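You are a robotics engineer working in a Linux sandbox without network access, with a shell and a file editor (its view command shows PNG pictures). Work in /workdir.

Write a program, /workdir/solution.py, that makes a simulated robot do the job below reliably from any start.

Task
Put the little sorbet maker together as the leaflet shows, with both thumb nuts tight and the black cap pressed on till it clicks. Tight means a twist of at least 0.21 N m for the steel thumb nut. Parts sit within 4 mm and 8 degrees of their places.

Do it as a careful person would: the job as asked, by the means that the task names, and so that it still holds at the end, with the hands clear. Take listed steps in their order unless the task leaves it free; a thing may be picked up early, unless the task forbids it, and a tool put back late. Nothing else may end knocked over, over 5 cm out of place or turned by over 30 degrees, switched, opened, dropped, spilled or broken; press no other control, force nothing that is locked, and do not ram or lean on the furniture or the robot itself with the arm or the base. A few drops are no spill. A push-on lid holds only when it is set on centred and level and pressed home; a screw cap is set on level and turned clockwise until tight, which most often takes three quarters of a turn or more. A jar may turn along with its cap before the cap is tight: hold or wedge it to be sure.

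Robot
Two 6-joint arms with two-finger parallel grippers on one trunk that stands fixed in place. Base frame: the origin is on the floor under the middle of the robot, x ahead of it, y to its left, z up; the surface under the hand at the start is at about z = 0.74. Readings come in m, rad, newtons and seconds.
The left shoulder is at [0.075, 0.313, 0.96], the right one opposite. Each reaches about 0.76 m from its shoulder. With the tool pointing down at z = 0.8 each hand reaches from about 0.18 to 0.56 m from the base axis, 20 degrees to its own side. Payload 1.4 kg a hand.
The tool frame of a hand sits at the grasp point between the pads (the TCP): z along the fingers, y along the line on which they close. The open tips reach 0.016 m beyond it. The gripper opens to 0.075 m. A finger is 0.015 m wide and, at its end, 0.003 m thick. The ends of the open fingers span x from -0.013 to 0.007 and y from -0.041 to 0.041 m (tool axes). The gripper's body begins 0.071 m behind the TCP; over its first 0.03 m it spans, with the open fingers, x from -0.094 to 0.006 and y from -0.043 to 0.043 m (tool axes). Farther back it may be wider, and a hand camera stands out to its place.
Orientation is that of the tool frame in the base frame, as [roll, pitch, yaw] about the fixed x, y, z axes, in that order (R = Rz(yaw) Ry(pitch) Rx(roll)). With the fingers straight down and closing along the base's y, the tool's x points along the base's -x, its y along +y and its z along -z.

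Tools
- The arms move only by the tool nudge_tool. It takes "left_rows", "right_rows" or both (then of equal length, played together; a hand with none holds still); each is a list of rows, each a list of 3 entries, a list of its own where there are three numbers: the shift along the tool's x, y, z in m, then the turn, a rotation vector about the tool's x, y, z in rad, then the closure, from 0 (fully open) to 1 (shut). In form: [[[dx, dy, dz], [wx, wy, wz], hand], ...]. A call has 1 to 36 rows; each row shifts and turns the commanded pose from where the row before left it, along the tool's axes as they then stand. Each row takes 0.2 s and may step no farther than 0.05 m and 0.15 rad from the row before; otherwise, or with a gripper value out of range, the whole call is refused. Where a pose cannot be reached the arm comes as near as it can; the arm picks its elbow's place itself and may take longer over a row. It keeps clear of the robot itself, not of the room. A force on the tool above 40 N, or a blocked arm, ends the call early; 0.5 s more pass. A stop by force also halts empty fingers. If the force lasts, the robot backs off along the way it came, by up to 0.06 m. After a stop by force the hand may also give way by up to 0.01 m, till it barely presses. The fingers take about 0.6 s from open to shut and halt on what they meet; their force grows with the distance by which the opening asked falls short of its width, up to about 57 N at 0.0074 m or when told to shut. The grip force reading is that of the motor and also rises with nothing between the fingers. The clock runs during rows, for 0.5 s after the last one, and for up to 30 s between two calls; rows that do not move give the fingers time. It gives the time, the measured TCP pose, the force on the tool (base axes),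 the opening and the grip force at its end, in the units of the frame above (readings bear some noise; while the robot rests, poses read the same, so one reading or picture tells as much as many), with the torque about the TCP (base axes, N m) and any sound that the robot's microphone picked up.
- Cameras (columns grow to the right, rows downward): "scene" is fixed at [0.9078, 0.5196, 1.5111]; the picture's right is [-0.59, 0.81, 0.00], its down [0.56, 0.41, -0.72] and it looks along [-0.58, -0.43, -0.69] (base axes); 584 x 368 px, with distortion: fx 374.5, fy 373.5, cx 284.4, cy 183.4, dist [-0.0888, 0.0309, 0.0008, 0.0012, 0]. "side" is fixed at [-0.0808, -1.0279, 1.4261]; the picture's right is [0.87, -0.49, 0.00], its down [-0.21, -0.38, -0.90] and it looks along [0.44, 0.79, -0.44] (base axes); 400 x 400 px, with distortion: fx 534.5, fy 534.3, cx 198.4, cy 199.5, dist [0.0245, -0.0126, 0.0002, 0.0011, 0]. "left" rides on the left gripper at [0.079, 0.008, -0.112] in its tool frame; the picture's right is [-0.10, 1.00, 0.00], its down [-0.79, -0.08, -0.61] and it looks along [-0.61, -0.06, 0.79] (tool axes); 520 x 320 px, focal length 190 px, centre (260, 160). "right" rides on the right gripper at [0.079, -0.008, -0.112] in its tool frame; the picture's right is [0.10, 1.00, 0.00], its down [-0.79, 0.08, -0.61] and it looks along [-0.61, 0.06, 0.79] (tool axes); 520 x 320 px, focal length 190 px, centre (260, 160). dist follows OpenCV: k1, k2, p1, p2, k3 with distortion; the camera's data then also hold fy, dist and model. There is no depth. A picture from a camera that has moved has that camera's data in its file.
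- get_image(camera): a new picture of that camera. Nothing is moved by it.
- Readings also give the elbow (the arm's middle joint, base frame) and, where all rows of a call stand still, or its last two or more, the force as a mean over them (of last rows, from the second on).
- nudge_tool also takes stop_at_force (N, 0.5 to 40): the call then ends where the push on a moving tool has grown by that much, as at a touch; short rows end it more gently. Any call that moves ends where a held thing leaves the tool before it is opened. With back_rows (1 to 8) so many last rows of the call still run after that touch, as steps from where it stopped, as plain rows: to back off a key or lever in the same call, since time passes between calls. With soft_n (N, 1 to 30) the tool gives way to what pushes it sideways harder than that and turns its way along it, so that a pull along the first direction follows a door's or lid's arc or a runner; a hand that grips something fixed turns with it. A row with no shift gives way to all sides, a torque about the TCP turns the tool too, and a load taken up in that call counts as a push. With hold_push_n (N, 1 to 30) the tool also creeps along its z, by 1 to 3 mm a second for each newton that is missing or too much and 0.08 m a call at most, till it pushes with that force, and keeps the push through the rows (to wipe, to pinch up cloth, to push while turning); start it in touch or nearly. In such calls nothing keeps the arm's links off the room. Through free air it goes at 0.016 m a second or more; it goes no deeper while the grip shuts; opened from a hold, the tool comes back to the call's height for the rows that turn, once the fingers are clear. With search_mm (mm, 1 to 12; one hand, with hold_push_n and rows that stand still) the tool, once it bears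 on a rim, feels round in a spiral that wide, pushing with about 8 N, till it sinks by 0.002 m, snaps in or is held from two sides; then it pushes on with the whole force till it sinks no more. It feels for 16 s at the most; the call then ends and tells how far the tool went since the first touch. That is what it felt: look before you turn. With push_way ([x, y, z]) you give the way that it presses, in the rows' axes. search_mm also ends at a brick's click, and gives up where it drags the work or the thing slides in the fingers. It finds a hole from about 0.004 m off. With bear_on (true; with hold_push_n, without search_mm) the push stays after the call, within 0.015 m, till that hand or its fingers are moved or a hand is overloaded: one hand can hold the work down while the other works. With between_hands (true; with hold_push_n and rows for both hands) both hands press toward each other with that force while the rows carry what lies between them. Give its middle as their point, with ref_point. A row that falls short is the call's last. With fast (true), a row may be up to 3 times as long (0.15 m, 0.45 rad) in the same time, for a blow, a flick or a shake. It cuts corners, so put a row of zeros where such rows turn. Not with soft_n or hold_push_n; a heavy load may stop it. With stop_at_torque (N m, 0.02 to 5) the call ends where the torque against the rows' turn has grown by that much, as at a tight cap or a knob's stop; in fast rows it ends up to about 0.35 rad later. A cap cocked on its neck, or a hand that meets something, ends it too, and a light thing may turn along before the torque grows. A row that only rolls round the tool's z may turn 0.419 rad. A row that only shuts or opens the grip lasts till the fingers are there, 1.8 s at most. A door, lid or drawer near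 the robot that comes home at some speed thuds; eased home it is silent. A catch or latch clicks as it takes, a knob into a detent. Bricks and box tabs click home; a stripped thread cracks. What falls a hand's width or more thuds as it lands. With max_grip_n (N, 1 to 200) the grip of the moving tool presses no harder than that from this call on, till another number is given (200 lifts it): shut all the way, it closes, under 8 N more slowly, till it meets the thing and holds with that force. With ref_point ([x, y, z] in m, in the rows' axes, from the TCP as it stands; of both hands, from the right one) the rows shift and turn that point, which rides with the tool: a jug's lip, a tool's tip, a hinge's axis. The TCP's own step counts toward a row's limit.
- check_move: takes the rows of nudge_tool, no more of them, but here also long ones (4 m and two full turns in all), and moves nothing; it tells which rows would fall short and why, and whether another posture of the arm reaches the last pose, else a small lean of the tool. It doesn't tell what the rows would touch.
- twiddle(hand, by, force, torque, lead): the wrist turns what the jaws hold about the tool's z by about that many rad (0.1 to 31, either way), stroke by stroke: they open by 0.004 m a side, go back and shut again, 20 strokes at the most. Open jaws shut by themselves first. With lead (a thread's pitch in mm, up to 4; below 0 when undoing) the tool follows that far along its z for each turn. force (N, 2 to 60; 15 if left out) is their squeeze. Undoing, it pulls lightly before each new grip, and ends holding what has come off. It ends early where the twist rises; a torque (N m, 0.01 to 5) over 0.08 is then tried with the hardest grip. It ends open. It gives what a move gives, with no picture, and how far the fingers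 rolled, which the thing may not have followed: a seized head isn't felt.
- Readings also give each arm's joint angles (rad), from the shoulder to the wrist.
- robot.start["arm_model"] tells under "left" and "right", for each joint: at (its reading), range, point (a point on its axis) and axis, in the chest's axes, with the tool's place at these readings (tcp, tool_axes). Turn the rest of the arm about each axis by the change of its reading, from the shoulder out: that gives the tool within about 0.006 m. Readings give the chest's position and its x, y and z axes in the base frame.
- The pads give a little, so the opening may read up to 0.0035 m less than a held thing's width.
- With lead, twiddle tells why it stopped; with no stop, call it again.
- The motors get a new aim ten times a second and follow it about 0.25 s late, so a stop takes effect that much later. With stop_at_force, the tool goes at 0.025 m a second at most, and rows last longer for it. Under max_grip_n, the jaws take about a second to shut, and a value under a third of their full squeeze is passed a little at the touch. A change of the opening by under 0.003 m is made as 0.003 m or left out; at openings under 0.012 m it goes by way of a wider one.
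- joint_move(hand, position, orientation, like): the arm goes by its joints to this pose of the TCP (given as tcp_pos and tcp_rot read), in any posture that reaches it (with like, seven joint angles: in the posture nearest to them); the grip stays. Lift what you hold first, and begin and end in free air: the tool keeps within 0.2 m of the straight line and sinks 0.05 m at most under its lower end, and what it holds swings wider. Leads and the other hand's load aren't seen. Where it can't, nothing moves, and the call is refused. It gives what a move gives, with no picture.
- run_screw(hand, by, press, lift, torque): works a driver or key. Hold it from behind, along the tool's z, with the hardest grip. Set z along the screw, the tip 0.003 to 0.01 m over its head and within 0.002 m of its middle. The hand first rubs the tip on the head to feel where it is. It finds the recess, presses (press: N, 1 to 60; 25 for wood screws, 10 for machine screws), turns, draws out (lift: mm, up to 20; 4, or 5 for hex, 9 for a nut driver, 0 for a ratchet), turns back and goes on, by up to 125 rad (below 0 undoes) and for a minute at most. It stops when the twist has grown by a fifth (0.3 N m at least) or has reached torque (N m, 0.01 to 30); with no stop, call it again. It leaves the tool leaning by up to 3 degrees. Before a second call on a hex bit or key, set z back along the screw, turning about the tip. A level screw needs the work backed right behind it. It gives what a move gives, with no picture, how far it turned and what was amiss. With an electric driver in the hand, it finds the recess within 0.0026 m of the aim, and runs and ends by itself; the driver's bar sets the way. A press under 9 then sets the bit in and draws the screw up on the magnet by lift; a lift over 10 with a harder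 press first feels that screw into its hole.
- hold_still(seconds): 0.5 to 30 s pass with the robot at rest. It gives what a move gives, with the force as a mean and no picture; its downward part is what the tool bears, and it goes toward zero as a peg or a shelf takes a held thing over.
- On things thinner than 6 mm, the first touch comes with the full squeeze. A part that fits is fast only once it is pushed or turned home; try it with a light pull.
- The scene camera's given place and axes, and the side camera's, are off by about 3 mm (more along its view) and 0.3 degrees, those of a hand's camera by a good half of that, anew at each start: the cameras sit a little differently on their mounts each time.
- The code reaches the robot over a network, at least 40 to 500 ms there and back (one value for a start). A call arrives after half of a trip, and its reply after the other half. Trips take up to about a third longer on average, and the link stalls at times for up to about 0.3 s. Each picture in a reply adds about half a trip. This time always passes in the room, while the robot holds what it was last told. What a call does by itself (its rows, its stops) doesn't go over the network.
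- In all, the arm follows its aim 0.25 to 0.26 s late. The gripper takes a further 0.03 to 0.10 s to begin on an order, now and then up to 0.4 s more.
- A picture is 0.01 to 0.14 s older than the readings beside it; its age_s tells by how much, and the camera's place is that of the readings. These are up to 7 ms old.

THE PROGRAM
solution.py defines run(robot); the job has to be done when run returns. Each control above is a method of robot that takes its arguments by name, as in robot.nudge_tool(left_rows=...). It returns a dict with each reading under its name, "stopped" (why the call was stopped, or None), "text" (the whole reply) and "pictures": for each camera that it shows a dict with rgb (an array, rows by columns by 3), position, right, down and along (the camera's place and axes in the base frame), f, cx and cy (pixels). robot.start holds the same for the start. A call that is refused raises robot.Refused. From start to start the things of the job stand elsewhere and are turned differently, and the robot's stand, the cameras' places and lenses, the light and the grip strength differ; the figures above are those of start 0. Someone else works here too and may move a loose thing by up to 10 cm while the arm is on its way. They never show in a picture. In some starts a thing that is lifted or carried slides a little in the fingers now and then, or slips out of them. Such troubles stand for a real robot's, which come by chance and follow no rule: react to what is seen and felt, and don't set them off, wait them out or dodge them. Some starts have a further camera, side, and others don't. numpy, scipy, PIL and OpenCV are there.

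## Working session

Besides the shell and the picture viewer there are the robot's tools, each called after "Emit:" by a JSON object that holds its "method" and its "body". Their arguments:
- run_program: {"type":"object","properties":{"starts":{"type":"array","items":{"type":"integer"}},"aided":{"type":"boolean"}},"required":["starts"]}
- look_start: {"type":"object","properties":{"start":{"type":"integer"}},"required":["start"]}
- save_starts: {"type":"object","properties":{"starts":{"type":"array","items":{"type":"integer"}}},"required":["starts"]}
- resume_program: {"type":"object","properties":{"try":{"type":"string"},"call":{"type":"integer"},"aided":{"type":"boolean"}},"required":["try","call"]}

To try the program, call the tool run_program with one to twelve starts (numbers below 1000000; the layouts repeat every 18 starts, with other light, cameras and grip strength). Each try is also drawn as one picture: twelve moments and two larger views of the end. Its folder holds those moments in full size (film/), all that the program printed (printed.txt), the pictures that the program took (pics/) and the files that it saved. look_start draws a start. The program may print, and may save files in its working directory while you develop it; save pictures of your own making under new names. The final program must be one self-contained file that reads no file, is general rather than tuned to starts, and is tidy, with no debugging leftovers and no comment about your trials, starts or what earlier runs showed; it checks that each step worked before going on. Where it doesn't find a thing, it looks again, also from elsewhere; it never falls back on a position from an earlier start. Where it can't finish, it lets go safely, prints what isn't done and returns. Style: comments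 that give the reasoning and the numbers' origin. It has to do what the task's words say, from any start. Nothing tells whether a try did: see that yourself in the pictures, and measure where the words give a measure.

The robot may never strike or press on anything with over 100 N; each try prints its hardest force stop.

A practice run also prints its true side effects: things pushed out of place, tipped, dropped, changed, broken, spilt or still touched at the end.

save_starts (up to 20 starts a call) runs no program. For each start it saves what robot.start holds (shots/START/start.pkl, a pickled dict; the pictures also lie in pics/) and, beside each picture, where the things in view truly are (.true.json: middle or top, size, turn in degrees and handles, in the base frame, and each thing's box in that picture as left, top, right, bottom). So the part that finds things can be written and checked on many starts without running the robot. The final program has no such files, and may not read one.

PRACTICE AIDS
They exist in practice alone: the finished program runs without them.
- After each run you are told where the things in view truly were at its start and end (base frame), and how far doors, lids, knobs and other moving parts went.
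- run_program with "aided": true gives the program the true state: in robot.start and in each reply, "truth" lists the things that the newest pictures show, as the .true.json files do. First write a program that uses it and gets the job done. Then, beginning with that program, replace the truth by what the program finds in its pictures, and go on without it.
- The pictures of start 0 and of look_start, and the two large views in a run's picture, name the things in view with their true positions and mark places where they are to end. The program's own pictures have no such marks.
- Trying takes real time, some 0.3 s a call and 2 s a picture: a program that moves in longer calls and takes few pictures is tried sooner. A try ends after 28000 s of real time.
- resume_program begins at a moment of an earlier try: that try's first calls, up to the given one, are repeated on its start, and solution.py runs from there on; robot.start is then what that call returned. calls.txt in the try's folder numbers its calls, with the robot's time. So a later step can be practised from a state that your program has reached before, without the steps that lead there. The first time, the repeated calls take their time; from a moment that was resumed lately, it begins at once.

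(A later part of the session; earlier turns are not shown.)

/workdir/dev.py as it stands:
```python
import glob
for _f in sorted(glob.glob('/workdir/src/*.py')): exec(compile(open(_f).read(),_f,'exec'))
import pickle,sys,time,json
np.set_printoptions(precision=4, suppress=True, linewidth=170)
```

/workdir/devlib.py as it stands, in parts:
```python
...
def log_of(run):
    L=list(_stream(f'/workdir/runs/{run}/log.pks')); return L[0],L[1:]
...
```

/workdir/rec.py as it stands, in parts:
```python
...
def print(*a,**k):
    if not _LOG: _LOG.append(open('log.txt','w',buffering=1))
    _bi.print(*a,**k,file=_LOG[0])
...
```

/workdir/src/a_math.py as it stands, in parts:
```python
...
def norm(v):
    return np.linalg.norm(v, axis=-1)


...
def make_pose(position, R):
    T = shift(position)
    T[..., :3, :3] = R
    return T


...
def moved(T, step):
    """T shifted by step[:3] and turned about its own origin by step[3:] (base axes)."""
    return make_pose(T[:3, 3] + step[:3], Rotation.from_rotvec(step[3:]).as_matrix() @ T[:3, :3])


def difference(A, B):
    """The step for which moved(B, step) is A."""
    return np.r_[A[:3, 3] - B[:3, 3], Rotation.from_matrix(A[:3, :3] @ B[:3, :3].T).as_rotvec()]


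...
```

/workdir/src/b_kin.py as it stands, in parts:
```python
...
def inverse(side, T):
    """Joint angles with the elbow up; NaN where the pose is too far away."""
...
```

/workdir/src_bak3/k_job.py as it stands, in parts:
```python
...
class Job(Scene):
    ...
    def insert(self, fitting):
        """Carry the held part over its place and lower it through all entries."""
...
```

```bash
cd /workdir && grep -a -v "stops so far: .'\] \['stops so far'\]$" runs/027_start120/log.txt | sed -n '/checkpoint 6crank/,$p' | grep -a -v "press [0-9]* \|>>" | cut -c1-170 | tail -75
```

```text
  sighted pail [-0.4, -1.6, -0.4, -1.3, 0.7, -12.5] 0.62 269
  sighted pail [-0.2, -0.5, 0.1, -0.8, 0.2, 0.0] 0.73 136
[101]  sighted cap [2.1, 0.1, 0.3, -0.1, -0.0, 0.0] 0.64 53
   arrive [1.3, -0.3, -2.2, 1.1, 1.3, 1.6] [0.7, 7.5, -4.6, -1.1, 0.5, -0.7] [0.7, -3.2, -0.5, -0.9, -0.4, 1.8]
   arrive [0.8, 0.1, -2.5, 2.9, 1.0, 0.6] [0.3, 2.4, 5.7, -5.8, 1.7, 0.6] [0.6, -3.9, -0.1, -0.8, -0.4, 1.9]
   arrive [-0.4, -0.3, -1.4, 3.2, 2.9, -0.4] [-1.5, 3.5, -1.6, 2.4, 1.3, -0.5] [0.6, -4.1, -0.6, -0.2, -0.6, 1.9]
  at pick [-0.9, -0.0, 1.0] [0.9, 0.0, -1.0, 0.7, -1.5, -0.4]
  touch [1.0, 0.2, 0.7] 0.3905206459975232 [ 0.2386165  -0.16009676 -0.95782629]
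Trouble: the left arm was stopped in row 4 (left hand): the arm was blocked (hand on something outside); the commanded pose is now the measured one t 1480.6
cap left 6.3 width 0.0 pitch 28 False sweep 0 t 1484.8
  sighted pail [-0.5, -0.6, -0.2, -1.0, 1.0, -34.7] 0.61 310
  sighted pail [-0.4, -0.1, 0.1, -0.7, 0.1, 9.0] 0.74 142
[104]  sighted cap [1.4, 0.2, 0.1, 0.0, -0.1, 0.0] 0.6 53
   arrive [0.3, 0.4, -0.6, 0.6, 3.3, 0.9] [1.4, 5.2, -7.5, 5.4, -1.3, -0.1] [0.7, -3.0, -1.6, -0.2, -0.7, 2.3]
  at pick [-0.2, -1.0, 0.5] [0.2, 1.0, -0.5, 2.1, 4.6, 1.0]
  touch [0.4, 0.5, 1.0] 0.4079930630282115 [ 0.23836209 -0.1604753  -0.95782629]
Trouble: the left arm was stopped in row 4 (left hand): the arm was blocked (hand on something outside); the commanded pose is now the measured one t 1516.3
cap left 6.2 width 0.0 pitch 28 False sweep 0 t 1520.5
  sighted pail [0.7, 0.9, 0.4, -0.1, 2.2, -18.5] 0.63 291
  sighted pail [-0.1, 0.0, -0.4, -1.3, 0.6, 0.0] 0.73 136
[107]  sighted cap [1.3, -0.1, 0.2, -0.1, -0.0, 0.0] 0.65 53
   arrive [0.1, -0.6, -2.0, 1.3, 1.3, -0.8] [-1.0, 1.0, 6.0, -5.2, 0.3, -0.0] [1.0, -2.3, -2.0, 0.4, -0.6, 2.6]
   arrive [-0.0, 0.6, -2.0, 0.5, 1.5, -3.3] [1.3, -6.3, 19.0, -12.1, -2.4, 4.0] [1.1, -2.4, -2.6, 0.9, -0.6, 2.6]
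   arrive [-0.7, 0.3, -0.7, 0.7, 7.5, -1.7] [1.1, 5.3, -8.6, 9.6, -4.7, 1.0] [1.0, -1.8, -4.1, 2.1, -0.4, 2.2]
  at pick [0.3, 1.2, 0.7] [-0.3, -1.2, -0.7, 0.8, 7.6, -4.1]
  touch [-0.1, -1.7, 0.5] 0.39022225450970793 [ 0.23801559 -0.16098878 -0.95782629]
Trouble: the left arm was stopped in row 4 (left hand): the arm was blocked (hand on something outside); the commanded pose is now the measured one t 1560.3
cap left 6.2 width 0.0 pitch 28 False sweep 0 t 1564.4
  sighted pail [-0.1, -1.4, -0.2, -2.4, 1.6, 8.3] 0.64 315
  sighted pail [-0.3, -0.4, 0.0, -0.2, -0.1, 5.8] 0.77 144
[110]  sighted cap [0.9, 0.4, 0.1, 0.1, -0.1, 0.0] 0.63 53
   arrive [1.5, 1.5, -0.0, 3.3, 2.7, -1.2] [4.0, 11.9, -22.0, 15.0, -1.1, 5.4] [0.7, -1.4, -4.1, 0.8, -0.2, 1.9]
   arrive [0.5, 0.5, -0.8, 3.7, -0.6, -3.8] [0.5, 2.4, -1.4, 1.2, 1.1, 5.5] [0.3, -2.6, -2.6, -0.7, -0.1, 1.4]
  at pick [-0.9, -1.2, 0.4] [0.9, 1.2, -0.4, 2.5, -3.9, -0.6]
  touch [1.4, 0.7, 0.7] 0.40752307398631693 [ 0.23835084 -0.16049201 -0.95782629]
Trouble: the left arm was stopped in row 4 (left hand): the arm was blocked (hand on something outside); the commanded pose is now the measured one t 1598.8
cap left 6.2 width 0.0 pitch 28 False sweep 0 t 1602.8
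  sighted pail [0.6, 0.7, 0.3, -1.4, 1.2, -17.3] 0.63 289
  sighted pail [-0.3, -0.1, 0.0, -1.1, 0.3, 0.0] 0.71 137
[113]  sighted cap [1.0, 0.4, 0.2, -0.1, -0.1, 0.0] 0.65 54
   arrive [-0.8, -0.0, -2.1, -0.2, 3.5, 2.1] [-0.4, -4.5, 15.9, -8.0, -0.9, -3.2] [0.6, -4.1, -0.1, -2.6, -0.1, 0.8]
   arrive [-0.4, -1.2, 0.3, -0.9, 3.7, -3.4] [-1.1, 9.1, -18.3, 11.5, -3.7, 0.8] [0.7, -3.7, -1.6, -1.8, 0.0, 1.1]
  at pick [-0.2, 2.3, 0.7] [-1.2, -0.6, -1.1, -1.8, -1.1, -5.9]
  touch [-0.5, -1.3, 1.1] 0.3902026363850295 [ 0.23794326 -0.16109566 -0.95782629]
Trouble: the left arm was stopped in row 4 (left hand): the arm was blocked (hand on something outside); the commanded pose is now the measured one t 1638.5
cap left 6.2 width 0.0 pitch 28 False sweep 0 t 1642.4
  sighted pail [-0.3, -1.0, -0.3, -1.3, 1.5, 12.1] 0.63 298
  sighted pail [0.7, 0.9, 0.0, -0.5, -0.0, 8.2] 0.76 145
[116]  sighted cap [0.5, 0.1, 0.0, -0.1, 0.0, 0.0] 0.6 54
   arrive [-0.2, 0.2, 0.4, 0.0, -1.3, 0.1] [-0.2, -3.0, 3.7, -1.8, 0.8, 0.1] [0.2, -3.5, -1.1, -2.2, 1.1, 0.2]
  at pick [-1.3, -1.1, 0.2] [1.8, 1.3, -0.1, -0.2, -1.2, 9.9]
  touch [1.9, 0.1, 1.1] 0.40762620229442786 [ 0.23827938 -0.16059809 -0.95782629]
Trouble: the left arm was stopped in row 4 (left hand): the arm was blocked (hand on something outside); the commanded pose is now the measured one t 1674.8
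cap left 6.2 width 0.0 pitch 28 False sweep 0 t 1679.0
  sighted pail [-0.4, -0.7, -0.0, -1.5, 1.4, -10.2] 0.63 297
  sighted pail [-0.6, -0.4, 0.2, -0.5, 0.2, 9.0] 0.73 145
[119]  sighted cap [0.8, 0.2, -0.2, -0.0, -0.1, 0.0] 0.65 54
   arrive [0.6, -1.3, -1.4, 3.4, 3.9, -0.5] [-1.9, 15.2, -22.3, 12.0, 1.3, -0.9] [-0.5, -2.1, -1.7, -1.9, 1.5, 0.4]
   arrive [0.5, -0.3, -0.6, 5.4, -0.2, 2.8] [-1.9, 7.7, -12.0, 6.8, 6.3, -2.1] [-0.3, -3.6, -0.2, -3.1, 1.4, 0.5]
  at pick [-1.1, -0.1, 1.2] [0.0, 1.0, -1.0, 2.3, 2.7, -1.6]
  touch [0.7, 0.3, -0.1] 0.4076358674692986 [ 0.23823898 -0.16065802 -0.95782629]
  sighted pail [-0.0, 0.8, 0.1, 0.3, 2.5, -1.8] 0.71 351
[121]  sighted crank [-0.5, 0.3, 0.5, 16.3, -22.6, 27.2] 0.51 166
[122]  crank off 5.9
crank right 6.1 width 22.0 pitch 52 52 sweep 0 t 1720.0
  sighted pail [-0.7, 0.2, 0.9, -1.0, 2.4, -1.6] 0.66 318
  sighted pail [0.2, 0.3, -0.3, 0.0, 0.3, -2.0] 0.5 158
[124]  sighted crank [-1.2, 0.9, -0.4, -14.0, 14.2, 2.3] 0.59 310
   arrive [0.2, -0.0, 1.6, 1.7, -4.2, -0.7] [-0.1, -3.3, 0.4, -1.8, -0.5, 0.4] [-0.5, -0.8, -3.8, 2.8, -1.2, -0.3]
  at pick [1.2, -0.0, -1.6] [-1.0, 0.2, -0.4, -2.4, 2.2, 4.4]
  sighted pail [-1.1, -0.7, 0.5, -0.3, -0.7, -4.1] 0.67 85
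[126]  sighted crank [0.7, 0.2, 0.4, -4.8, -2.8, 14.7] 0.57 187
[127]  crank off 3.8
== checkpoint 7cap call 698 t 1758.6 real 4420
== end t 1766.0 calls 702 real 4428 cpu 171 rss 380
```

```bash
cd /workdir && cat tmp/r2.py; grep -n "def log_of" -A14 devlib.py; ls runs/027_start120 runs/027_start120/film; grep -n "blocked" runs/027_start120/calls.txt | head -3 | cut -c1-200
```

```text
import sys; sys.path.insert(0,'/workdir')
from devlib import *
# r2.py run:shot[:radius mm] ... -> tmp/a.png (plain | overlay) centred on the first body
ims=[]
for a in sys.argv[1:]:
    p=a.split(':'); run,k=p[0],int(p[1]); run=run if '_' in run else glob.glob(f'runs/*_start{run}')[-1][5:] if 0 else run
    views,bodies,others,cams=shots_of(run,[k])[k]
    for i,v in enumerate(views):
        if cams: v.camera=cams[i]
        b=bodies[0]; r=(float(p[2])*MM if len(p)>2 else max(norm(b.shape.high-b.shape.low)*.7,.03)); u,d=v.project(apply(b.pose,b.shape.middle)); kk=min(r/d*v.f,160)
        S=300; M=np.array([[-2*kk/S,0,u[0]+kk],[0,-2*kk/S,u[1]+kk]]); im=cv2.warpAffine(v.rgb[...,::-1],M,(S,S),flags=cv2.INTER_CUBIC|cv2.WARP_INVERSE_MAP); o=im.copy()
        for bb,c in zip(bodies,[(255,0,255)]+[(255,255,0),(0,255,255),(0,0,255)]*5):
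            for q in visible_edges(v,bb,[x for x in (*bodies,*others) if x is not bb])[1]:
                cv2.circle(o,tuple(np.round((u+kk-q)*S/(2*kk)*4).astype(int)),4,c,-1,cv2.LINE_AA,2)
        cv2.putText(im,'%s %d %.2f'%(run[-2:],k,b.score),(3,14),0,.45,(0,255,255)); ims+=[im,o]
montage(ims,6)
169:def log_of(run):
170-    L=list(_stream(f'/workdir/runs/{run}/log.pks')); return L[0],L[1:]
171-def state_of(run,tag,st=None):
172-    return _dev_unpickle(f'/workdir/runs/{run}/state_{tag}.pkl',types.SimpleNamespace(start=st))
173-def views_of(J,log,lo,hi):
174-    """rebuild the Views of calls lo..hi (1-based) with the calibration of the checkpoint J"""
175-    A={a.side:a for a in J.arms}; V=[]; before=None
176-    for i,(n,k,r) in enumerate(log[:hi],1):
177-        if n!='get_image': before=r if isinstance(r,dict) else before
178-        elif i>=lo and k['camera'] in A:
179-            for a in A.values(): a.read({**before,'text':'','stopped':None})
180-            a=A[k['camera']]; a.play=np.zeros(6); v=View(a,r['pictures'][a.side]); v.blockers=[arm_as_body(J.other(a))]; v.call=i; v.truth=r.get('truth'); V.append(v)
181-    return V
runs/027_start120:
calls.txt
film
film.png
log.pks
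log.txt
pics
printed.txt
shots.pks
solution.py
state_0can.pkl
state_1dasher.pkl
state_2lid.pkl
state_3bridge.pkl
state_4nut.pkl
state_5nut.pkl
state_6crank.pkl
state_7cap.pkl
state_survey.pkl

runs/027_start120/film:
00_0s.png
01_63s.png
02_105s.png
03_210s.png
04_299s.png
05_463s.png
06_636s.png
07_938s.png
08_1098s.png
09_1355s.png
10_1583s.png
11_1767s.png
```

```bash
cd /workdir && cat > tmp/x1.py <<'EOF'
import sys; sys.path.insert(0,'/workdir')
from devlib import *
def presses(run):
    st,log=log_of(run); aim={}
    for i,(n,k,r) in enumerate(log,1):
        if n=='joint_move': aim[k['hand']]=make_pose(k['position'],Rotation.from_euler('xyz',k['orientation']).as_matrix())
        if n!='nudge_tool': continue
        side='left' if 'left_rows' in k else 'right'
        if side not in aim: continue
        for row in k[side+'_rows']: aim[side]=aim[side]@moved(np.eye(4),np.r_[row[0],row[1]])
        T=make_pose(r[side+'_tcp_pos'],Rotation.from_euler('xyz',r[side+'_tcp_rot']).as_matrix())
        d=difference(aim[side],T)
        if norm(d[:3])>0.06 and r[side+'_opening']<0.003:
            if r['stopped']: T=last
            d=difference(aim[side],T); dq=inverse(side,aim[side])-inverse(side,T)
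            print(run[-7:],i,len(k[side+'_rows']),'pos %.3f rot %.3f'%(norm(d[:3]),norm(d[3:])),dq.round(3),inverse(side,aim[side]).round(2),r[side+'_ft_force'],r.get('heard'),'STOP' if r['stopped'] else '')
        last=T
for run in sys.argv[1:]: presses(run)
EOF
python3 tmp/x1.py 027_start123 027_start121 024_start85 025_start91 024_start87 024_start81 022_start50; python3 tmp/x1.py 027_start120 | head -12; grep -a -n "touch" -A12 runs/024_start85/log.txt | cut -c1-120 | head -14;  grep -a -n "touch" -A12 runs/025_start91/log.txt | cut -c1-120 | head -14
```

```text
tart123 615 4 pos 0.073 rot 0.185 [-0.     0.108  0.06   0.016  0.024  0.008] [-0.56  0.83 -0.62  1.1  -0.16  0.25] [-4.0, 3.4, 16.4] None 
tart123 616 4 pos 0.087 rot 0.221 [0.001 0.132 0.068 0.02  0.028 0.009] [-0.56  0.85 -0.61  1.1  -0.15  0.25] [-7.7, 5.7, 18.7] None 
tart123 617 4 pos 0.100 rot 0.251 [0.    0.15  0.082 0.018 0.031 0.011] [-0.56  0.87 -0.59  1.1  -0.15  0.25] [-5.5, 3.6, 23.4] None 
tart123 618 4 pos 0.110 rot 0.277 [-0.001  0.166  0.091  0.019  0.035  0.012] [-0.56  0.9  -0.58  1.1  -0.14  0.25] [-5.8, 3.2, 26.4] None 
tart123 619 4 pos 0.125 rot 0.314 [-0.002  0.19   0.104  0.02   0.041  0.013] [-0.56  0.92 -0.57  1.1  -0.14  0.26] [-2.0, 1.5, 4.8] snap STOP
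tart121 594 4 pos 0.068 rot 0.175 [0.003 0.091 0.048 0.037 0.012 0.005] [ 0.6   0.83 -0.65  0.99 -0.1   0.21] [-8.6, -5.4, 11.8] None 
tart121 595 4 pos 0.085 rot 0.222 [0.001 0.114 0.062 0.046 0.018 0.004] [ 0.6   0.85 -0.64  1.   -0.1   0.21] [-4.0, -2.1, 17.8] None 
tart121 596 4 pos 0.102 rot 0.268 [0.    0.139 0.071 0.059 0.022 0.007] [ 0.6   0.88 -0.62  1.01 -0.09  0.21] [-4.6, -2.7, 20.2] None 
tart121 597 4 pos 0.114 rot 0.304 [-0.001  0.16   0.075  0.068  0.024  0.007] [ 0.6   0.9  -0.61  1.02 -0.09  0.21] [-7.1, -4.9, 22.1] snap 
start85 491 4 pos 0.070 rot 0.186 [ 0.001  0.09   0.052  0.044 -0.012 -0.002] [ 0.57  0.83 -0.65  0.99  0.06 -0.11] [-0.2, -0.5, 15.1] None 
start85 492 4 pos 0.087 rot 0.229 [-0.001  0.11   0.071  0.048 -0.014 -0.002] [ 0.57  0.86 -0.64  0.99  0.06 -0.11] [-0.6, -1.8, 17.8] None 
start85 493 4 pos 0.104 rot 0.278 [ 0.001  0.138  0.073  0.066 -0.014 -0.003] [ 0.57  0.88 -0.63  1.    0.06 -0.11] [-5.1, -3.7, 19.8] None 
start85 494 4 pos 0.118 rot 0.315 [ 0.     0.152  0.097  0.066 -0.018 -0.002] [ 0.57  0.91 -0.61  1.01  0.06 -0.11] [-8.6, -6.0, 21.0] None 
start85 495 4 pos 0.130 rot 0.354 [ 0.001  0.176  0.091  0.086 -0.018 -0.005] [ 0.57  0.93 -0.6   1.02  0.06 -0.11] [-10.0, -6.8, 24.7] None 
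start85 496 4 pos 0.148 rot 0.402 [ 0.001  0.202  0.104  0.096 -0.021 -0.006] [ 0.57  0.96 -0.59  1.03  0.05 -0.11] [0.3, 0.7, 4.4] None STOP
start85 512 4 pos 0.070 rot 0.183 [-0.     0.092  0.049  0.041 -0.009 -0.003] [ 0.56  0.83 -0.64  0.98  0.07 -0.11] [0.3, 1.0, 17.3] None 
start85 513 4 pos 0.086 rot 0.225 [-0.004  0.114  0.065  0.046 -0.01  -0.004] [ 0.56  0.86 -0.63  0.99  0.06 -0.11] [-9.7, -6.5, 15.1] snap 
start91 630 4 pos 0.072 rot 0.169 [ 0.001  0.108  0.058  0.003 -0.026 -0.011] [ 0.55  0.81 -0.61  1.08  0.19 -0.56] [-4.0, -3.7, 16.4] None 
start91 631 4 pos 0.086 rot 0.205 [ 0.002  0.128  0.071  0.004 -0.034 -0.013] [ 0.55  0.84 -0.6   1.08  0.18 -0.56] [-2.9, -1.8, 21.8] None 
start91 632 4 pos 0.097 rot 0.234 [ 0.     0.144  0.082  0.007 -0.039 -0.015] [ 0.55  0.86 -0.59  1.08  0.17 -0.56] [-9.4, -5.4, 21.6] None 
start91 633 4 pos 0.109 rot 0.258 [ 0.002  0.162  0.092  0.003 -0.046 -0.016] [ 0.55  0.88 -0.57  1.08  0.17 -0.57] [-7.6, -6.4, 25.0] None 
start91 634 4 pos 0.124 rot 0.294 [ 0.002  0.186  0.103  0.003 -0.053 -0.018] [ 0.55  0.91 -0.56  1.08  0.16 -0.57] [2.6, 1.3, 5.0] None STOP
start91 654 4 pos 0.071 rot 0.163 [ 0.     0.104  0.062 -0.004 -0.028 -0.012] [ 0.54  0.82 -0.63  1.09  0.19 -0.56] [-9.1, -6.1, 13.9] None 
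start91 655 4 pos 0.085 rot 0.194 [-0.001  0.126  0.073 -0.006 -0.034 -0.013] [ 0.54  0.85 -0.62  1.09  0.18 -0.56] [-5.1, -2.1, 20.4] snap 
start87 595 4 pos 0.074 rot 0.184 [0.    0.111 0.059 0.014 0.017 0.006] [-0.56  0.83 -0.62  1.1  -0.15  0.24] [-3.6, 2.6, 17.8] None 
start87 596 4 pos 0.088 rot 0.220 [0.001 0.13  0.076 0.015 0.016 0.008] [-0.56  0.85 -0.61  1.1  -0.15  0.24] [-6.4, 4.5, 19.5] None 
start87 597 4 pos 0.100 rot 0.249 [0.001 0.152 0.082 0.016 0.021 0.009] [-0.56  0.88 -0.6   1.1  -0.14  0.24] [-5.8, 1.8, 24.8] None 
start87 598 4 pos 0.110 rot 0.275 [0.001 0.167 0.091 0.018 0.026 0.009] [-0.56  0.9  -0.59  1.1  -0.14  0.25] [-3.9, 2.9, 27.9] snap 
start81 480 4 pos 0.066 rot 0.185 [-0.003  0.127  0.081 -0.023 -0.003  0.   ] [ 0.81  0.58 -0.22  1.23  0.01 -0.16] [0.1, -0.2, 28.1] snap 
start50 667 4 pos 0.069 rot 0.178 [-0.003  0.121  0.05   0.007 -0.003  0.002] [-0.67  0.74 -0.53  1.17 -0.16  0.34] [-6.8, 5.6, 15.9] None 
start50 668 4 pos 0.080 rot 0.204 [-0.001  0.135  0.069  0.001 -0.003  0.003] [-0.67  0.76 -0.51  1.17 -0.16  0.34] [-6.1, 5.3, 20.5] None 
start50 669 4 pos 0.089 rot 0.223 [-0.     0.148  0.083 -0.007 -0.003  0.004] [-0.67  0.78 -0.5   1.17 -0.16  0.34] [-2.4, 2.5, 25.9] snap 
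tart120 514 4 pos 0.070 rot 0.169 [-0.001  0.107  0.056  0.003 -0.037 -0.01 ] [-0.62  0.84 -0.66  1.12  0.17 -0.46] [-8.8, 6.0, 13.7] None 
tart120 515 4 pos 0.085 rot 0.199 [-0.     0.124  0.077 -0.006 -0.043 -0.013] [-0.62  0.86 -0.64  1.12  0.16 -0.47] [-3.1, 2.9, 20.9] None 
tart120 516 4 pos 0.098 rot 0.229 [-0.002  0.142  0.094 -0.01  -0.05  -0.015] [-0.62  0.89 -0.63  1.12  0.16 -0.47] [-6.6, 5.7, 22.9] None 
tart120 517 4 pos 0.107 rot 0.252 [ 0.     0.161  0.093 -0.007 -0.058 -0.017] [-0.62  0.91 -0.62  1.12  0.15 -0.47] [-5.7, 4.9, 26.5] None 
tart120 518 4 pos 0.122 rot 0.287 [-0.     0.186  0.104 -0.007 -0.065 -0.02 ] [-0.62  0.93 -0.61  1.12  0.14 -0.47] [-0.9, 0.6, 3.4] None STOP
tart120 539 4 pos 0.070 rot 0.169 [ 0.003  0.106  0.058  0.004 -0.03  -0.008] [-0.61  0.84 -0.65  1.11  0.15 -0.41] [-8.8, 6.3, 13.2] None 
tart120 540 4 pos 0.085 rot 0.201 [ 0.002  0.127  0.072  0.    -0.036 -0.011] [-0.62  0.86 -0.64  1.11  0.15 -0.41] [-7.5, 5.6, 20.0] None 
tart120 541 4 pos 0.098 rot 0.230 [ 0.001  0.146  0.087 -0.005 -0.043 -0.014] [-0.62  0.88 -0.62  1.11  0.14 -0.41] [-6.4, 3.3, 23.6] None 
tart120 542 4 pos 0.107 rot 0.255 [ 0.002  0.162  0.092 -0.001 -0.049 -0.016] [-0.62  0.91 -0.61  1.11  0.13 -0.41] [-8.0, 6.2, 24.5] None 
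tart120 543 4 pos 0.122 rot 0.291 [ 0.002  0.186  0.103 -0.002 -0.056 -0.018] [-0.62  0.93 -0.6   1.11  0.13 -0.41] [-1.0, 1.5, 3.0] None STOP
tart120 560 4 pos 0.071 rot 0.171 [0.003 0.108 0.057 0.006 0.017 0.01 ] [-0.55  0.81 -0.6   1.08 -0.15  0.3 ] [-4.0, 2.8, 15.9] None 
tart120 561 4 pos 0.086 rot 0.207 [-0.     0.128  0.073  0.006  0.026  0.009] [-0.55  0.84 -0.59  1.08 -0.15  0.3 ] [-8.5, 4.9, 17.3] None 
547:  touch [1.4, 2.1, 1.0] 0.5293938685913105 [ 0.23988389  0.15819142 -0.95782629]
548-  press 4 [-0.3, -0.3, -0.7, -0.7, 0.7, -1.0] [3.2, 2.6, 6.7]
549-  press 8 [-0.4, 0.4, -2.1, -0.7, 3.3, 0.1] [-0.9, -1.6, 6.0]
550-  press 12 [0.0, 0.8, -3.4, -1.3, 6.7, 2.1] [-6.3, -4.9, 7.6]
551-  press 16 [1.2, 0.5, -4.9, -0.7, 6.0, 0.1] [-0.2, -0.5, 15.1]
552-  press 20 [0.5, 1.2, -6.0, -3.3, 9.0, 2.1] [-0.6, -1.8, 17.8]
553-  press 24 [1.2, 0.1, -7.5, -4.5, 8.0, -1.0] [-5.1, -3.7, 19.8]
554-  press 28 [0.7, 0.6, -10.9, -10.3, 17.5, 2.0] [-8.6, -6.0, 21.0]
555-  press 32 [0.1, -0.4, -16.6, -14.8, 24.1, -1.5] [-10.0, -6.8, 24.7]
556-   >> 1329.0 stopped in row 1 (right hand): the arm was blocked (hand on something outside); the commanded pose is n
557-   >> 1329.9 None ['stops so far: 1'] ['stops so far']
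558-Trouble: the right arm was stopped in row 1 (right hand): the arm was blocked (hand on something outside); the comma
559-   >> 1330.9 None ['stops so far: 1'] ['stops so far']
--
676:  touch [1.0, 1.5, 1.0] 0.377635325708453 [ 0.2395332   0.15872194 -0.95782629]
677-  press 4 [0.7, -0.3, -0.7, -1.8, 0.8, -2.0] [2.2, 2.8, 5.8]
678-  press 8 [0.5, -0.1, -1.9, -4.4, -0.0, -1.9] [-7.1, -5.1, 3.8]
679-  press 12 [1.2, -0.0, -2.5, -5.1, -1.6, -1.9] [-0.5, -1.0, 11.7]
680-  press 16 [1.4, -0.3, -3.3, -6.9, -0.8, -2.9] [-1.7, -1.5, 14.5]
681-  press 20 [2.0, -0.0, -4.5, -9.8, -2.4, -2.3] [-4.0, -3.7, 16.4]
682-  press 24 [2.7, 0.2, -5.7, -9.8, -2.4, -2.3] [-2.9, -1.8, 21.8]
683-  press 28 [3.1, 1.0, -9.9, -14.3, 2.4, -1.9] [-9.4, -5.4, 21.6]
684-  press 32 [2.4, -0.1, -13.5, -20.3, 10.8, -1.2] [-7.6, -6.4, 25.0]
685-   >> 1670.2 stopped in row 4 (right hand): the arm was blocked (hand on something outside); the commanded pose is n
686-   >> 1671.1 None ['stops so far: 1'] ['stops so far']
687-Trouble: the right arm was stopped in row 4 (right hand): the arm was blocked (hand on something outside); the comma
688-   >> 1672.0 None ['stops so far: 1'] ['stops so far']
--
```

```bash
cd /workdir && grep -a -o "^\[[0-9]*\].\{0,40\}" runs/027_start120/log.txt | tail -32 | head -14; python3 tmp/r2.py 027_start120:94:30 027_start120:97:30 027_start120:100:30 027_start120:118:30 027_start120:121:40 2>&1 | tail -3
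```

```text
[96]  adopt? [-0.1, 0.9, -0.1, 8.7, 4.5, -5.
[97]  sighted pail [0.9, 1.1, -0.1, -0.9, 0.
[98]  sighted cap [0.7, -0.3, 0.4, -0.0, -0.
[99]   arrive [-0.1, -0.5, -2.6, -0.8, 3.8, 
[100]   >> 1449.9 None ['stops so far: 1'] ['
[101]  sighted cap [2.1, 0.1, 0.3, -0.1, -0.0
[102]   >> 1454.0 None ['stops so far: 1'] ['
[103]   >> 1492.6 None ['stops so far: 2'] ['
[104]  sighted cap [1.4, 0.2, 0.1, 0.0, -0.1,
[105]   >> 1496.6 None ['stops so far: 2'] ['
[106]   >> 1530.4 None ['stops so far: 3'] ['
[107]  sighted cap [1.3, -0.1, 0.2, -0.1, -0.
[108]   >> 1534.4 None ['stops so far: 3'] ['
[109]   >> 1572.2 None ['stops so far: 4'] ['
```

View /workdir/tmp/a.png

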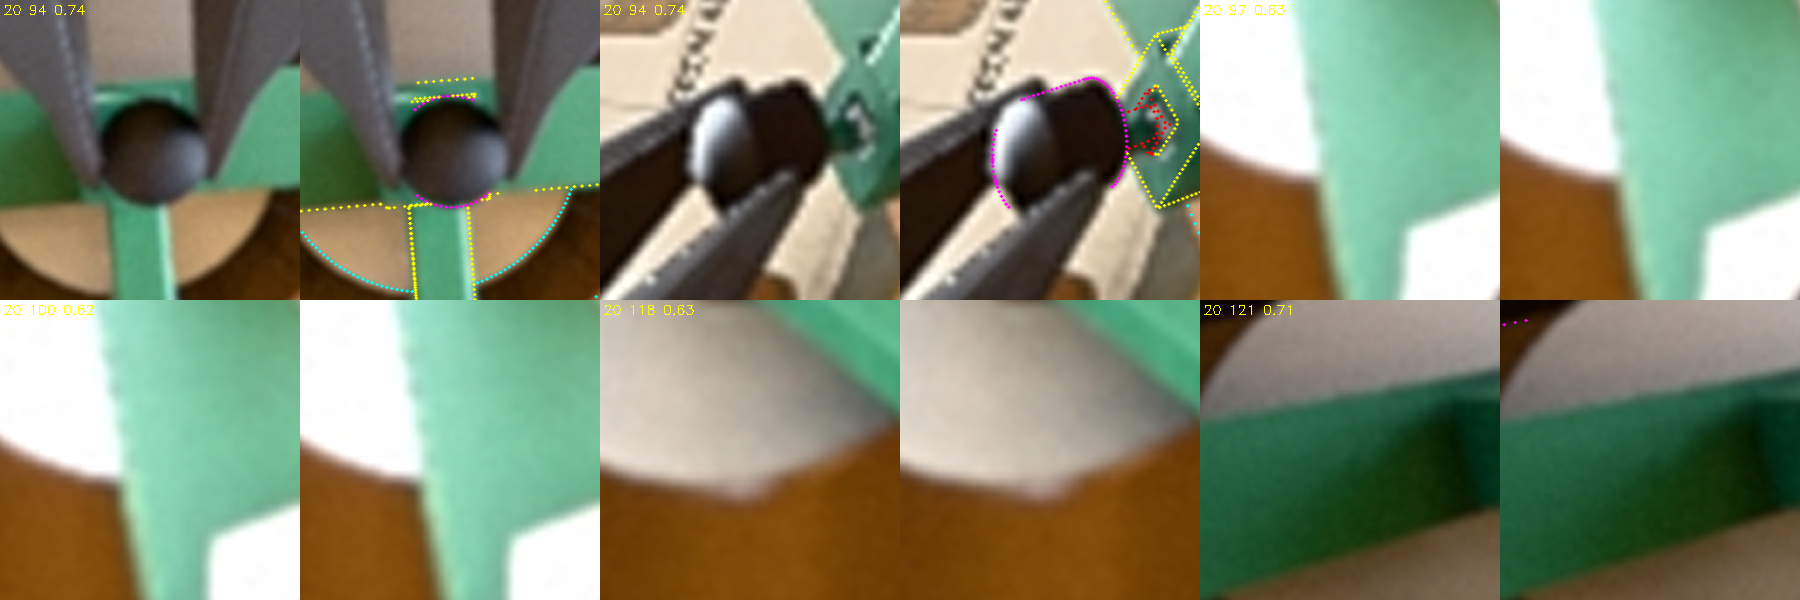

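View /workdir/runs/027_start120/film.png

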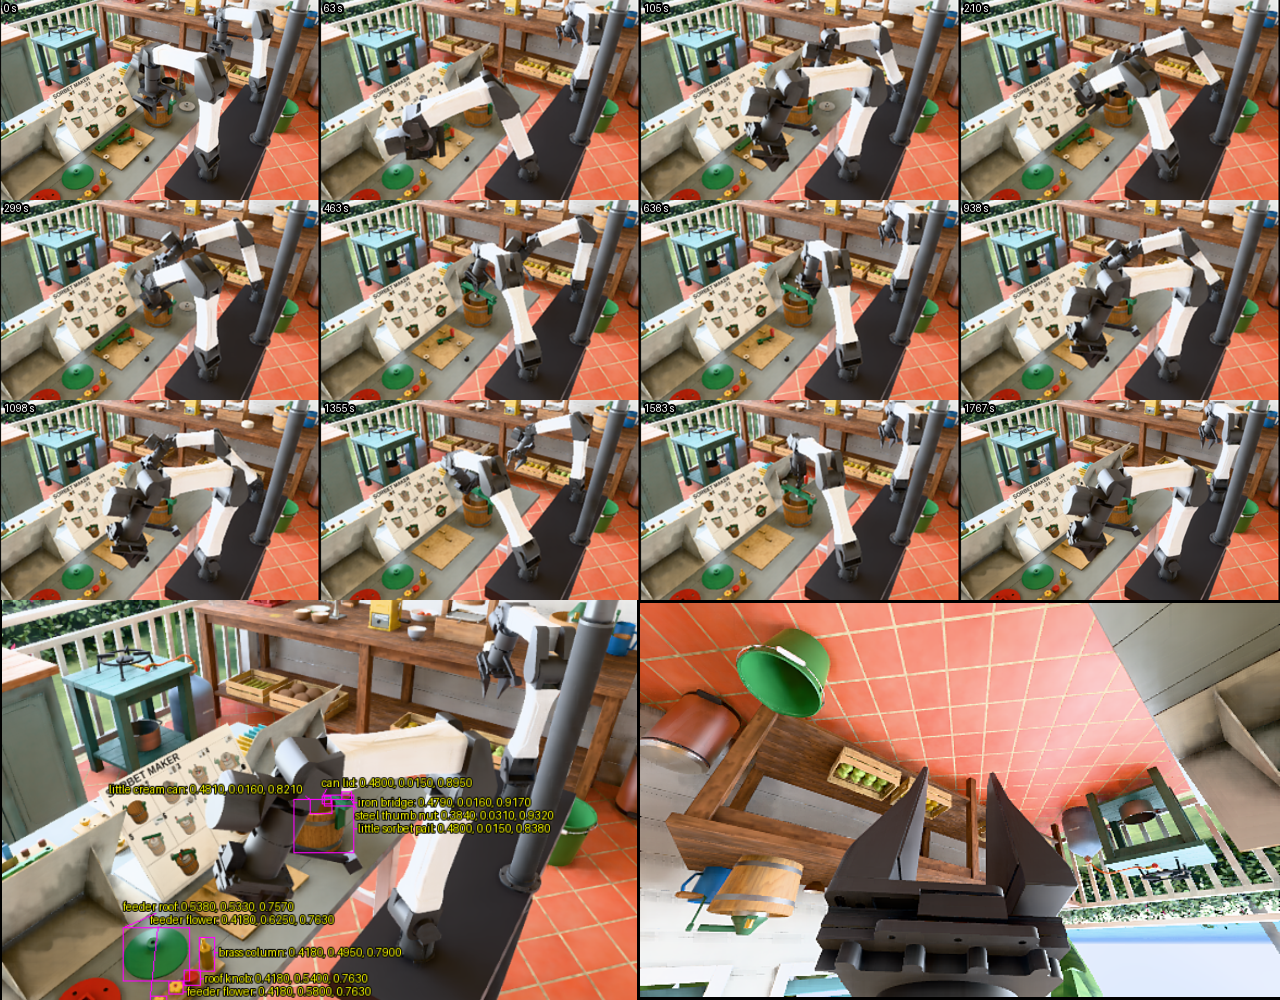

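```bash
cd /workdir && python3 tmp/r2.py 027_start120:96:30 027_start120:99:30 027_start120:102:30 027_start120:105:30 027_start120:117:30 027_start120:120:30 2>&1 | tail -3; sed -n '/checkpoint 6crank/,$p' runs/027_start120/log.txt | grep -a "measured\|reconsider" | cut -c1-200
```

```text
[91]  reconsider [0.0, -0.8, 0.1, 2.7, 0.1, 0.0] 0.75 [0.2, 0.5, 0.6, 106.9, -18.1, 0.5] 0.65 28
  measured cap [-0.0, -0.9, 0.1, 0.8, 0.0, 0.0] 0.76 26 [0.8, 2.5, 236.6, -4.2, 5.9, -2366.0] 
  measured pail [-0.1, -0.1, 0.1, 0.8, 0.7, 8.1] 0.72 484 ([480.0, 17.6, 737.8], 1.1, [0.6, 0.9, -0.4, 1.3, 1.0, -4.9]) 
  measured can [-0.3, 0.0, 0.1, 0.8, 0.5, 8.1] 0.66 16 [-0.6, -1.1, 15.0, -0.2, 0.1, -2616.7] 
  measured dasher [-0.1, -0.1, 0.1, 0.9, 0.7, 8.2] 0.45 18 [-1.6, 0.8, 18.5, -0.1, -0.0, -4.1] 
  measured lid [-0.4, -1.0, 0.2, 0.9, 0.7, 8.1] 0.59 76 [-0.4, -1.5, 144.0, 0.1, 0.1, 3139.6] 
  measured bridge [0.0, -0.5, 0.1, 0.9, 0.8, 16.9] 0.69 196 [0.3, -0.2, 172.0, 0.2, -0.0, -3140.6] 
  measured nut [-0.1, -1.1, 0.3, 0.9, 0.8, 10.9] 0.6 80 [98.0, 0.3, 184.0, -0.1, 0.0, 2844.6] 
  measured nut [0.2, 0.6, 0.1, 0.8, 0.7, 9.9] 0.61 94 [-98.1, -0.2, 184.0, 0.0, 0.0, 1785.3] 
  measured crank [-0.2, -0.5, 0.3, 5.6, -9.9, 11.6] 0.63 246 [-1.2, 0.6, 184.2, -53.6, 39.6, 1571.3] 
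[93]  reconsider [0.1, -0.1, -0.1, 1.1, 0.3, -0.0] 0.76 [0.2, 0.9, 0.0, 78.0, -12.5, 0.0] 0.67 27
  measured cap [-0.0, 0.0, 0.1, -0.0, 0.1, -0.0] 0.74 27 [-3.2, 0.8, 215.5, 0.9, 3.3, -2357.1] 
  measured pail [0.0, 0.1, 0.4, 1.0, -0.1, 0.2] 0.72 499 ([479.3, 17.1, 738.0], 1.0, [0.8, -0.5, -0.3, 0.4, 0.1, 0.1]) 
  measured can [-0.2, 0.2, 0.4, 0.9, -0.3, 0.2] 0.64 16 [-0.6, -1.1, 15.0, -0.2, 0.1, -2616.7] 
  measured dasher [-0.1, 0.1, 0.4, 1.0, -0.2, 0.3] 0.39 11 [-1.5, 0.7, 18.5, -0.0, 0.1, -4.1] 
  measured lid [-0.4, -1.4, 0.4, 1.0, -0.2, 0.2] 0.56 78 [-0.5, -1.0, 144.0, 0.1, 0.1, 3139.6] 
  measured bridge [-0.1, -0.3, 0.4, 1.0, -0.0, 9.7] 0.69 215 [0.3, -0.2, 172.0, 0.1, -0.0, -3139.9] 
  measured nut [-0.0, -0.1, 0.5, 1.0, 0.0, 4.1] 0.64 89 [98.0, 0.2, 184.1, -0.1, -0.0, 2845.7] 
  measured nut [0.1, -0.2, 0.5, 1.0, -0.1, 3.7] 0.65 102 [-98.2, -0.1, 184.1, -0.0, 0.1, 1787.0] 
  measured crank [-0.9, -0.5, 0.6, 7.3, -11.5, 3.0] 0.63 268 [-0.6, 0.8, 184.2, -54.4, 41.3, 1570.7] 
[95]  reconsider [0.0, -1.0, -0.0, 1.5, -0.0, 0.0] 0.7 [-0.1, -1.0, -0.0, 11.1, 3.0, 7.6] 0.7 44
  measured cap [-0.0, -1.0, -0.1, 3.6, 0.5, 0.0] 0.69 44 [-0.1, 0.9, 204.9, -1.0, 12.4, -2361.8] 
  measured pail [-0.1, -0.1, 0.0, 0.2, 0.6, -1.9] 0.73 486 ([478.6, 15.8, 737.7], 0.7, [-1.2, -0.7, -1.4, 0.9, -3.0, -1.1]) 
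  measured can [-0.3, 0.0, 0.0, 0.0, 0.4, -1.9] 0.69 17 [-0.5, -1.1, 15.0, -0.3, 0.2, -2616.7] 
  measured lid [-0.3, -1.2, 0.0, 0.1, 0.6, -1.9] 0.52 83 [-0.6, -1.3, 144.0, 0.0, -0.0, 3139.6] 
  measured bridge [-0.1, -0.4, -0.1, 0.2, 0.5, 6.4] 0.7 189 [0.4, -0.2, 171.9, -0.1, -0.1, -3141.0] 
  measured nut [0.0, 0.1, 0.1, 0.1, 0.7, 0.3] 0.62 80 [98.0, 0.2, 184.0, -0.0, -0.0, 2844.1] 
  measured nut [0.1, -0.4, -0.0, 0.2, 0.6, -1.5] 0.63 92 [-98.2, -0.1, 184.0, -0.0, 0.1, 1784.0] 
  measured crank [0.5, -0.3, 0.1, 1.0, -2.0, 13.8] 0.33 265 [-1.9, 0.3, 184.1, -55.4, 29.5, 1583.4] 
   >> 1434.7 stopped in row 4 (left hand): the arm was blocked (hand on something outside); the commanded pose is now the measured one ['stops so far: 1', 'stopped in row 4 (left hand): the arm was bl
Trouble: the left arm was stopped in row 4 (left hand): the arm was blocked (hand on something outside); the commanded pose is now the measured one t 1435.7
   >> 1479.4 stopped in row 4 (left hand): the arm was blocked (hand on something outside); the commanded pose is now the measured one ['stops so far: 2', 'stopped in row 4 (left hand): the arm was bl
Trouble: the left arm was stopped in row 4 (left hand): the arm was blocked (hand on something outside); the commanded pose is now the measured one t 1480.6
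   >> 1515.2 stopped in row 4 (left hand): the arm was blocked (hand on something outside); the commanded pose is now the measured one ['stops so far: 3', 'stopped in row 4 (left hand): the arm was bl
Trouble: the left arm was stopped in row 4 (left hand): the arm was blocked (hand on something outside); the commanded pose is now the measured one t 1516.3
   >> 1559.3 stopped in row 4 (left hand): the arm was blocked (hand on something outside); the commanded pose is now the measured one ['stops so far: 4', 'stopped in row 4 (left hand): the arm was bl
Trouble: the left arm was stopped in row 4 (left hand): the arm was blocked (hand on something outside); the commanded pose is now the measured one t 1560.3
   >> 1597.7 stopped in row 4 (left hand): the arm was blocked (hand on something outside); the commanded pose is now the measured one ['stops so far: 5', 'stopped in row 4 (left hand): the arm was bl
Trouble: the left arm was stopped in row 4 (left hand): the arm was blocked (hand on something outside); the commanded pose is now the measured one t 1598.8
   >> 1637.4 stopped in row 4 (left hand): the arm was blocked (hand on something outside); the commanded pose is now the measured one ['stops so far: 6', 'stopped in row 4 (left hand): the arm was bl
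Trouble: the left arm was stopped in row 4 (left hand): the arm was blocked (hand on something outside); the commanded pose is now the measured one t 1638.5
   >> 1673.8 stopped in row 4 (left hand): the arm was blocked (hand on something outside); the commanded pose is now the measured one ['stops so far: 7', 'stopped in row 4 (left hand): the arm was bl
Trouble: the left arm was stopped in row 4 (left hand): the arm was blocked (hand on something outside); the commanded pose is now the measured one t 1674.8
```

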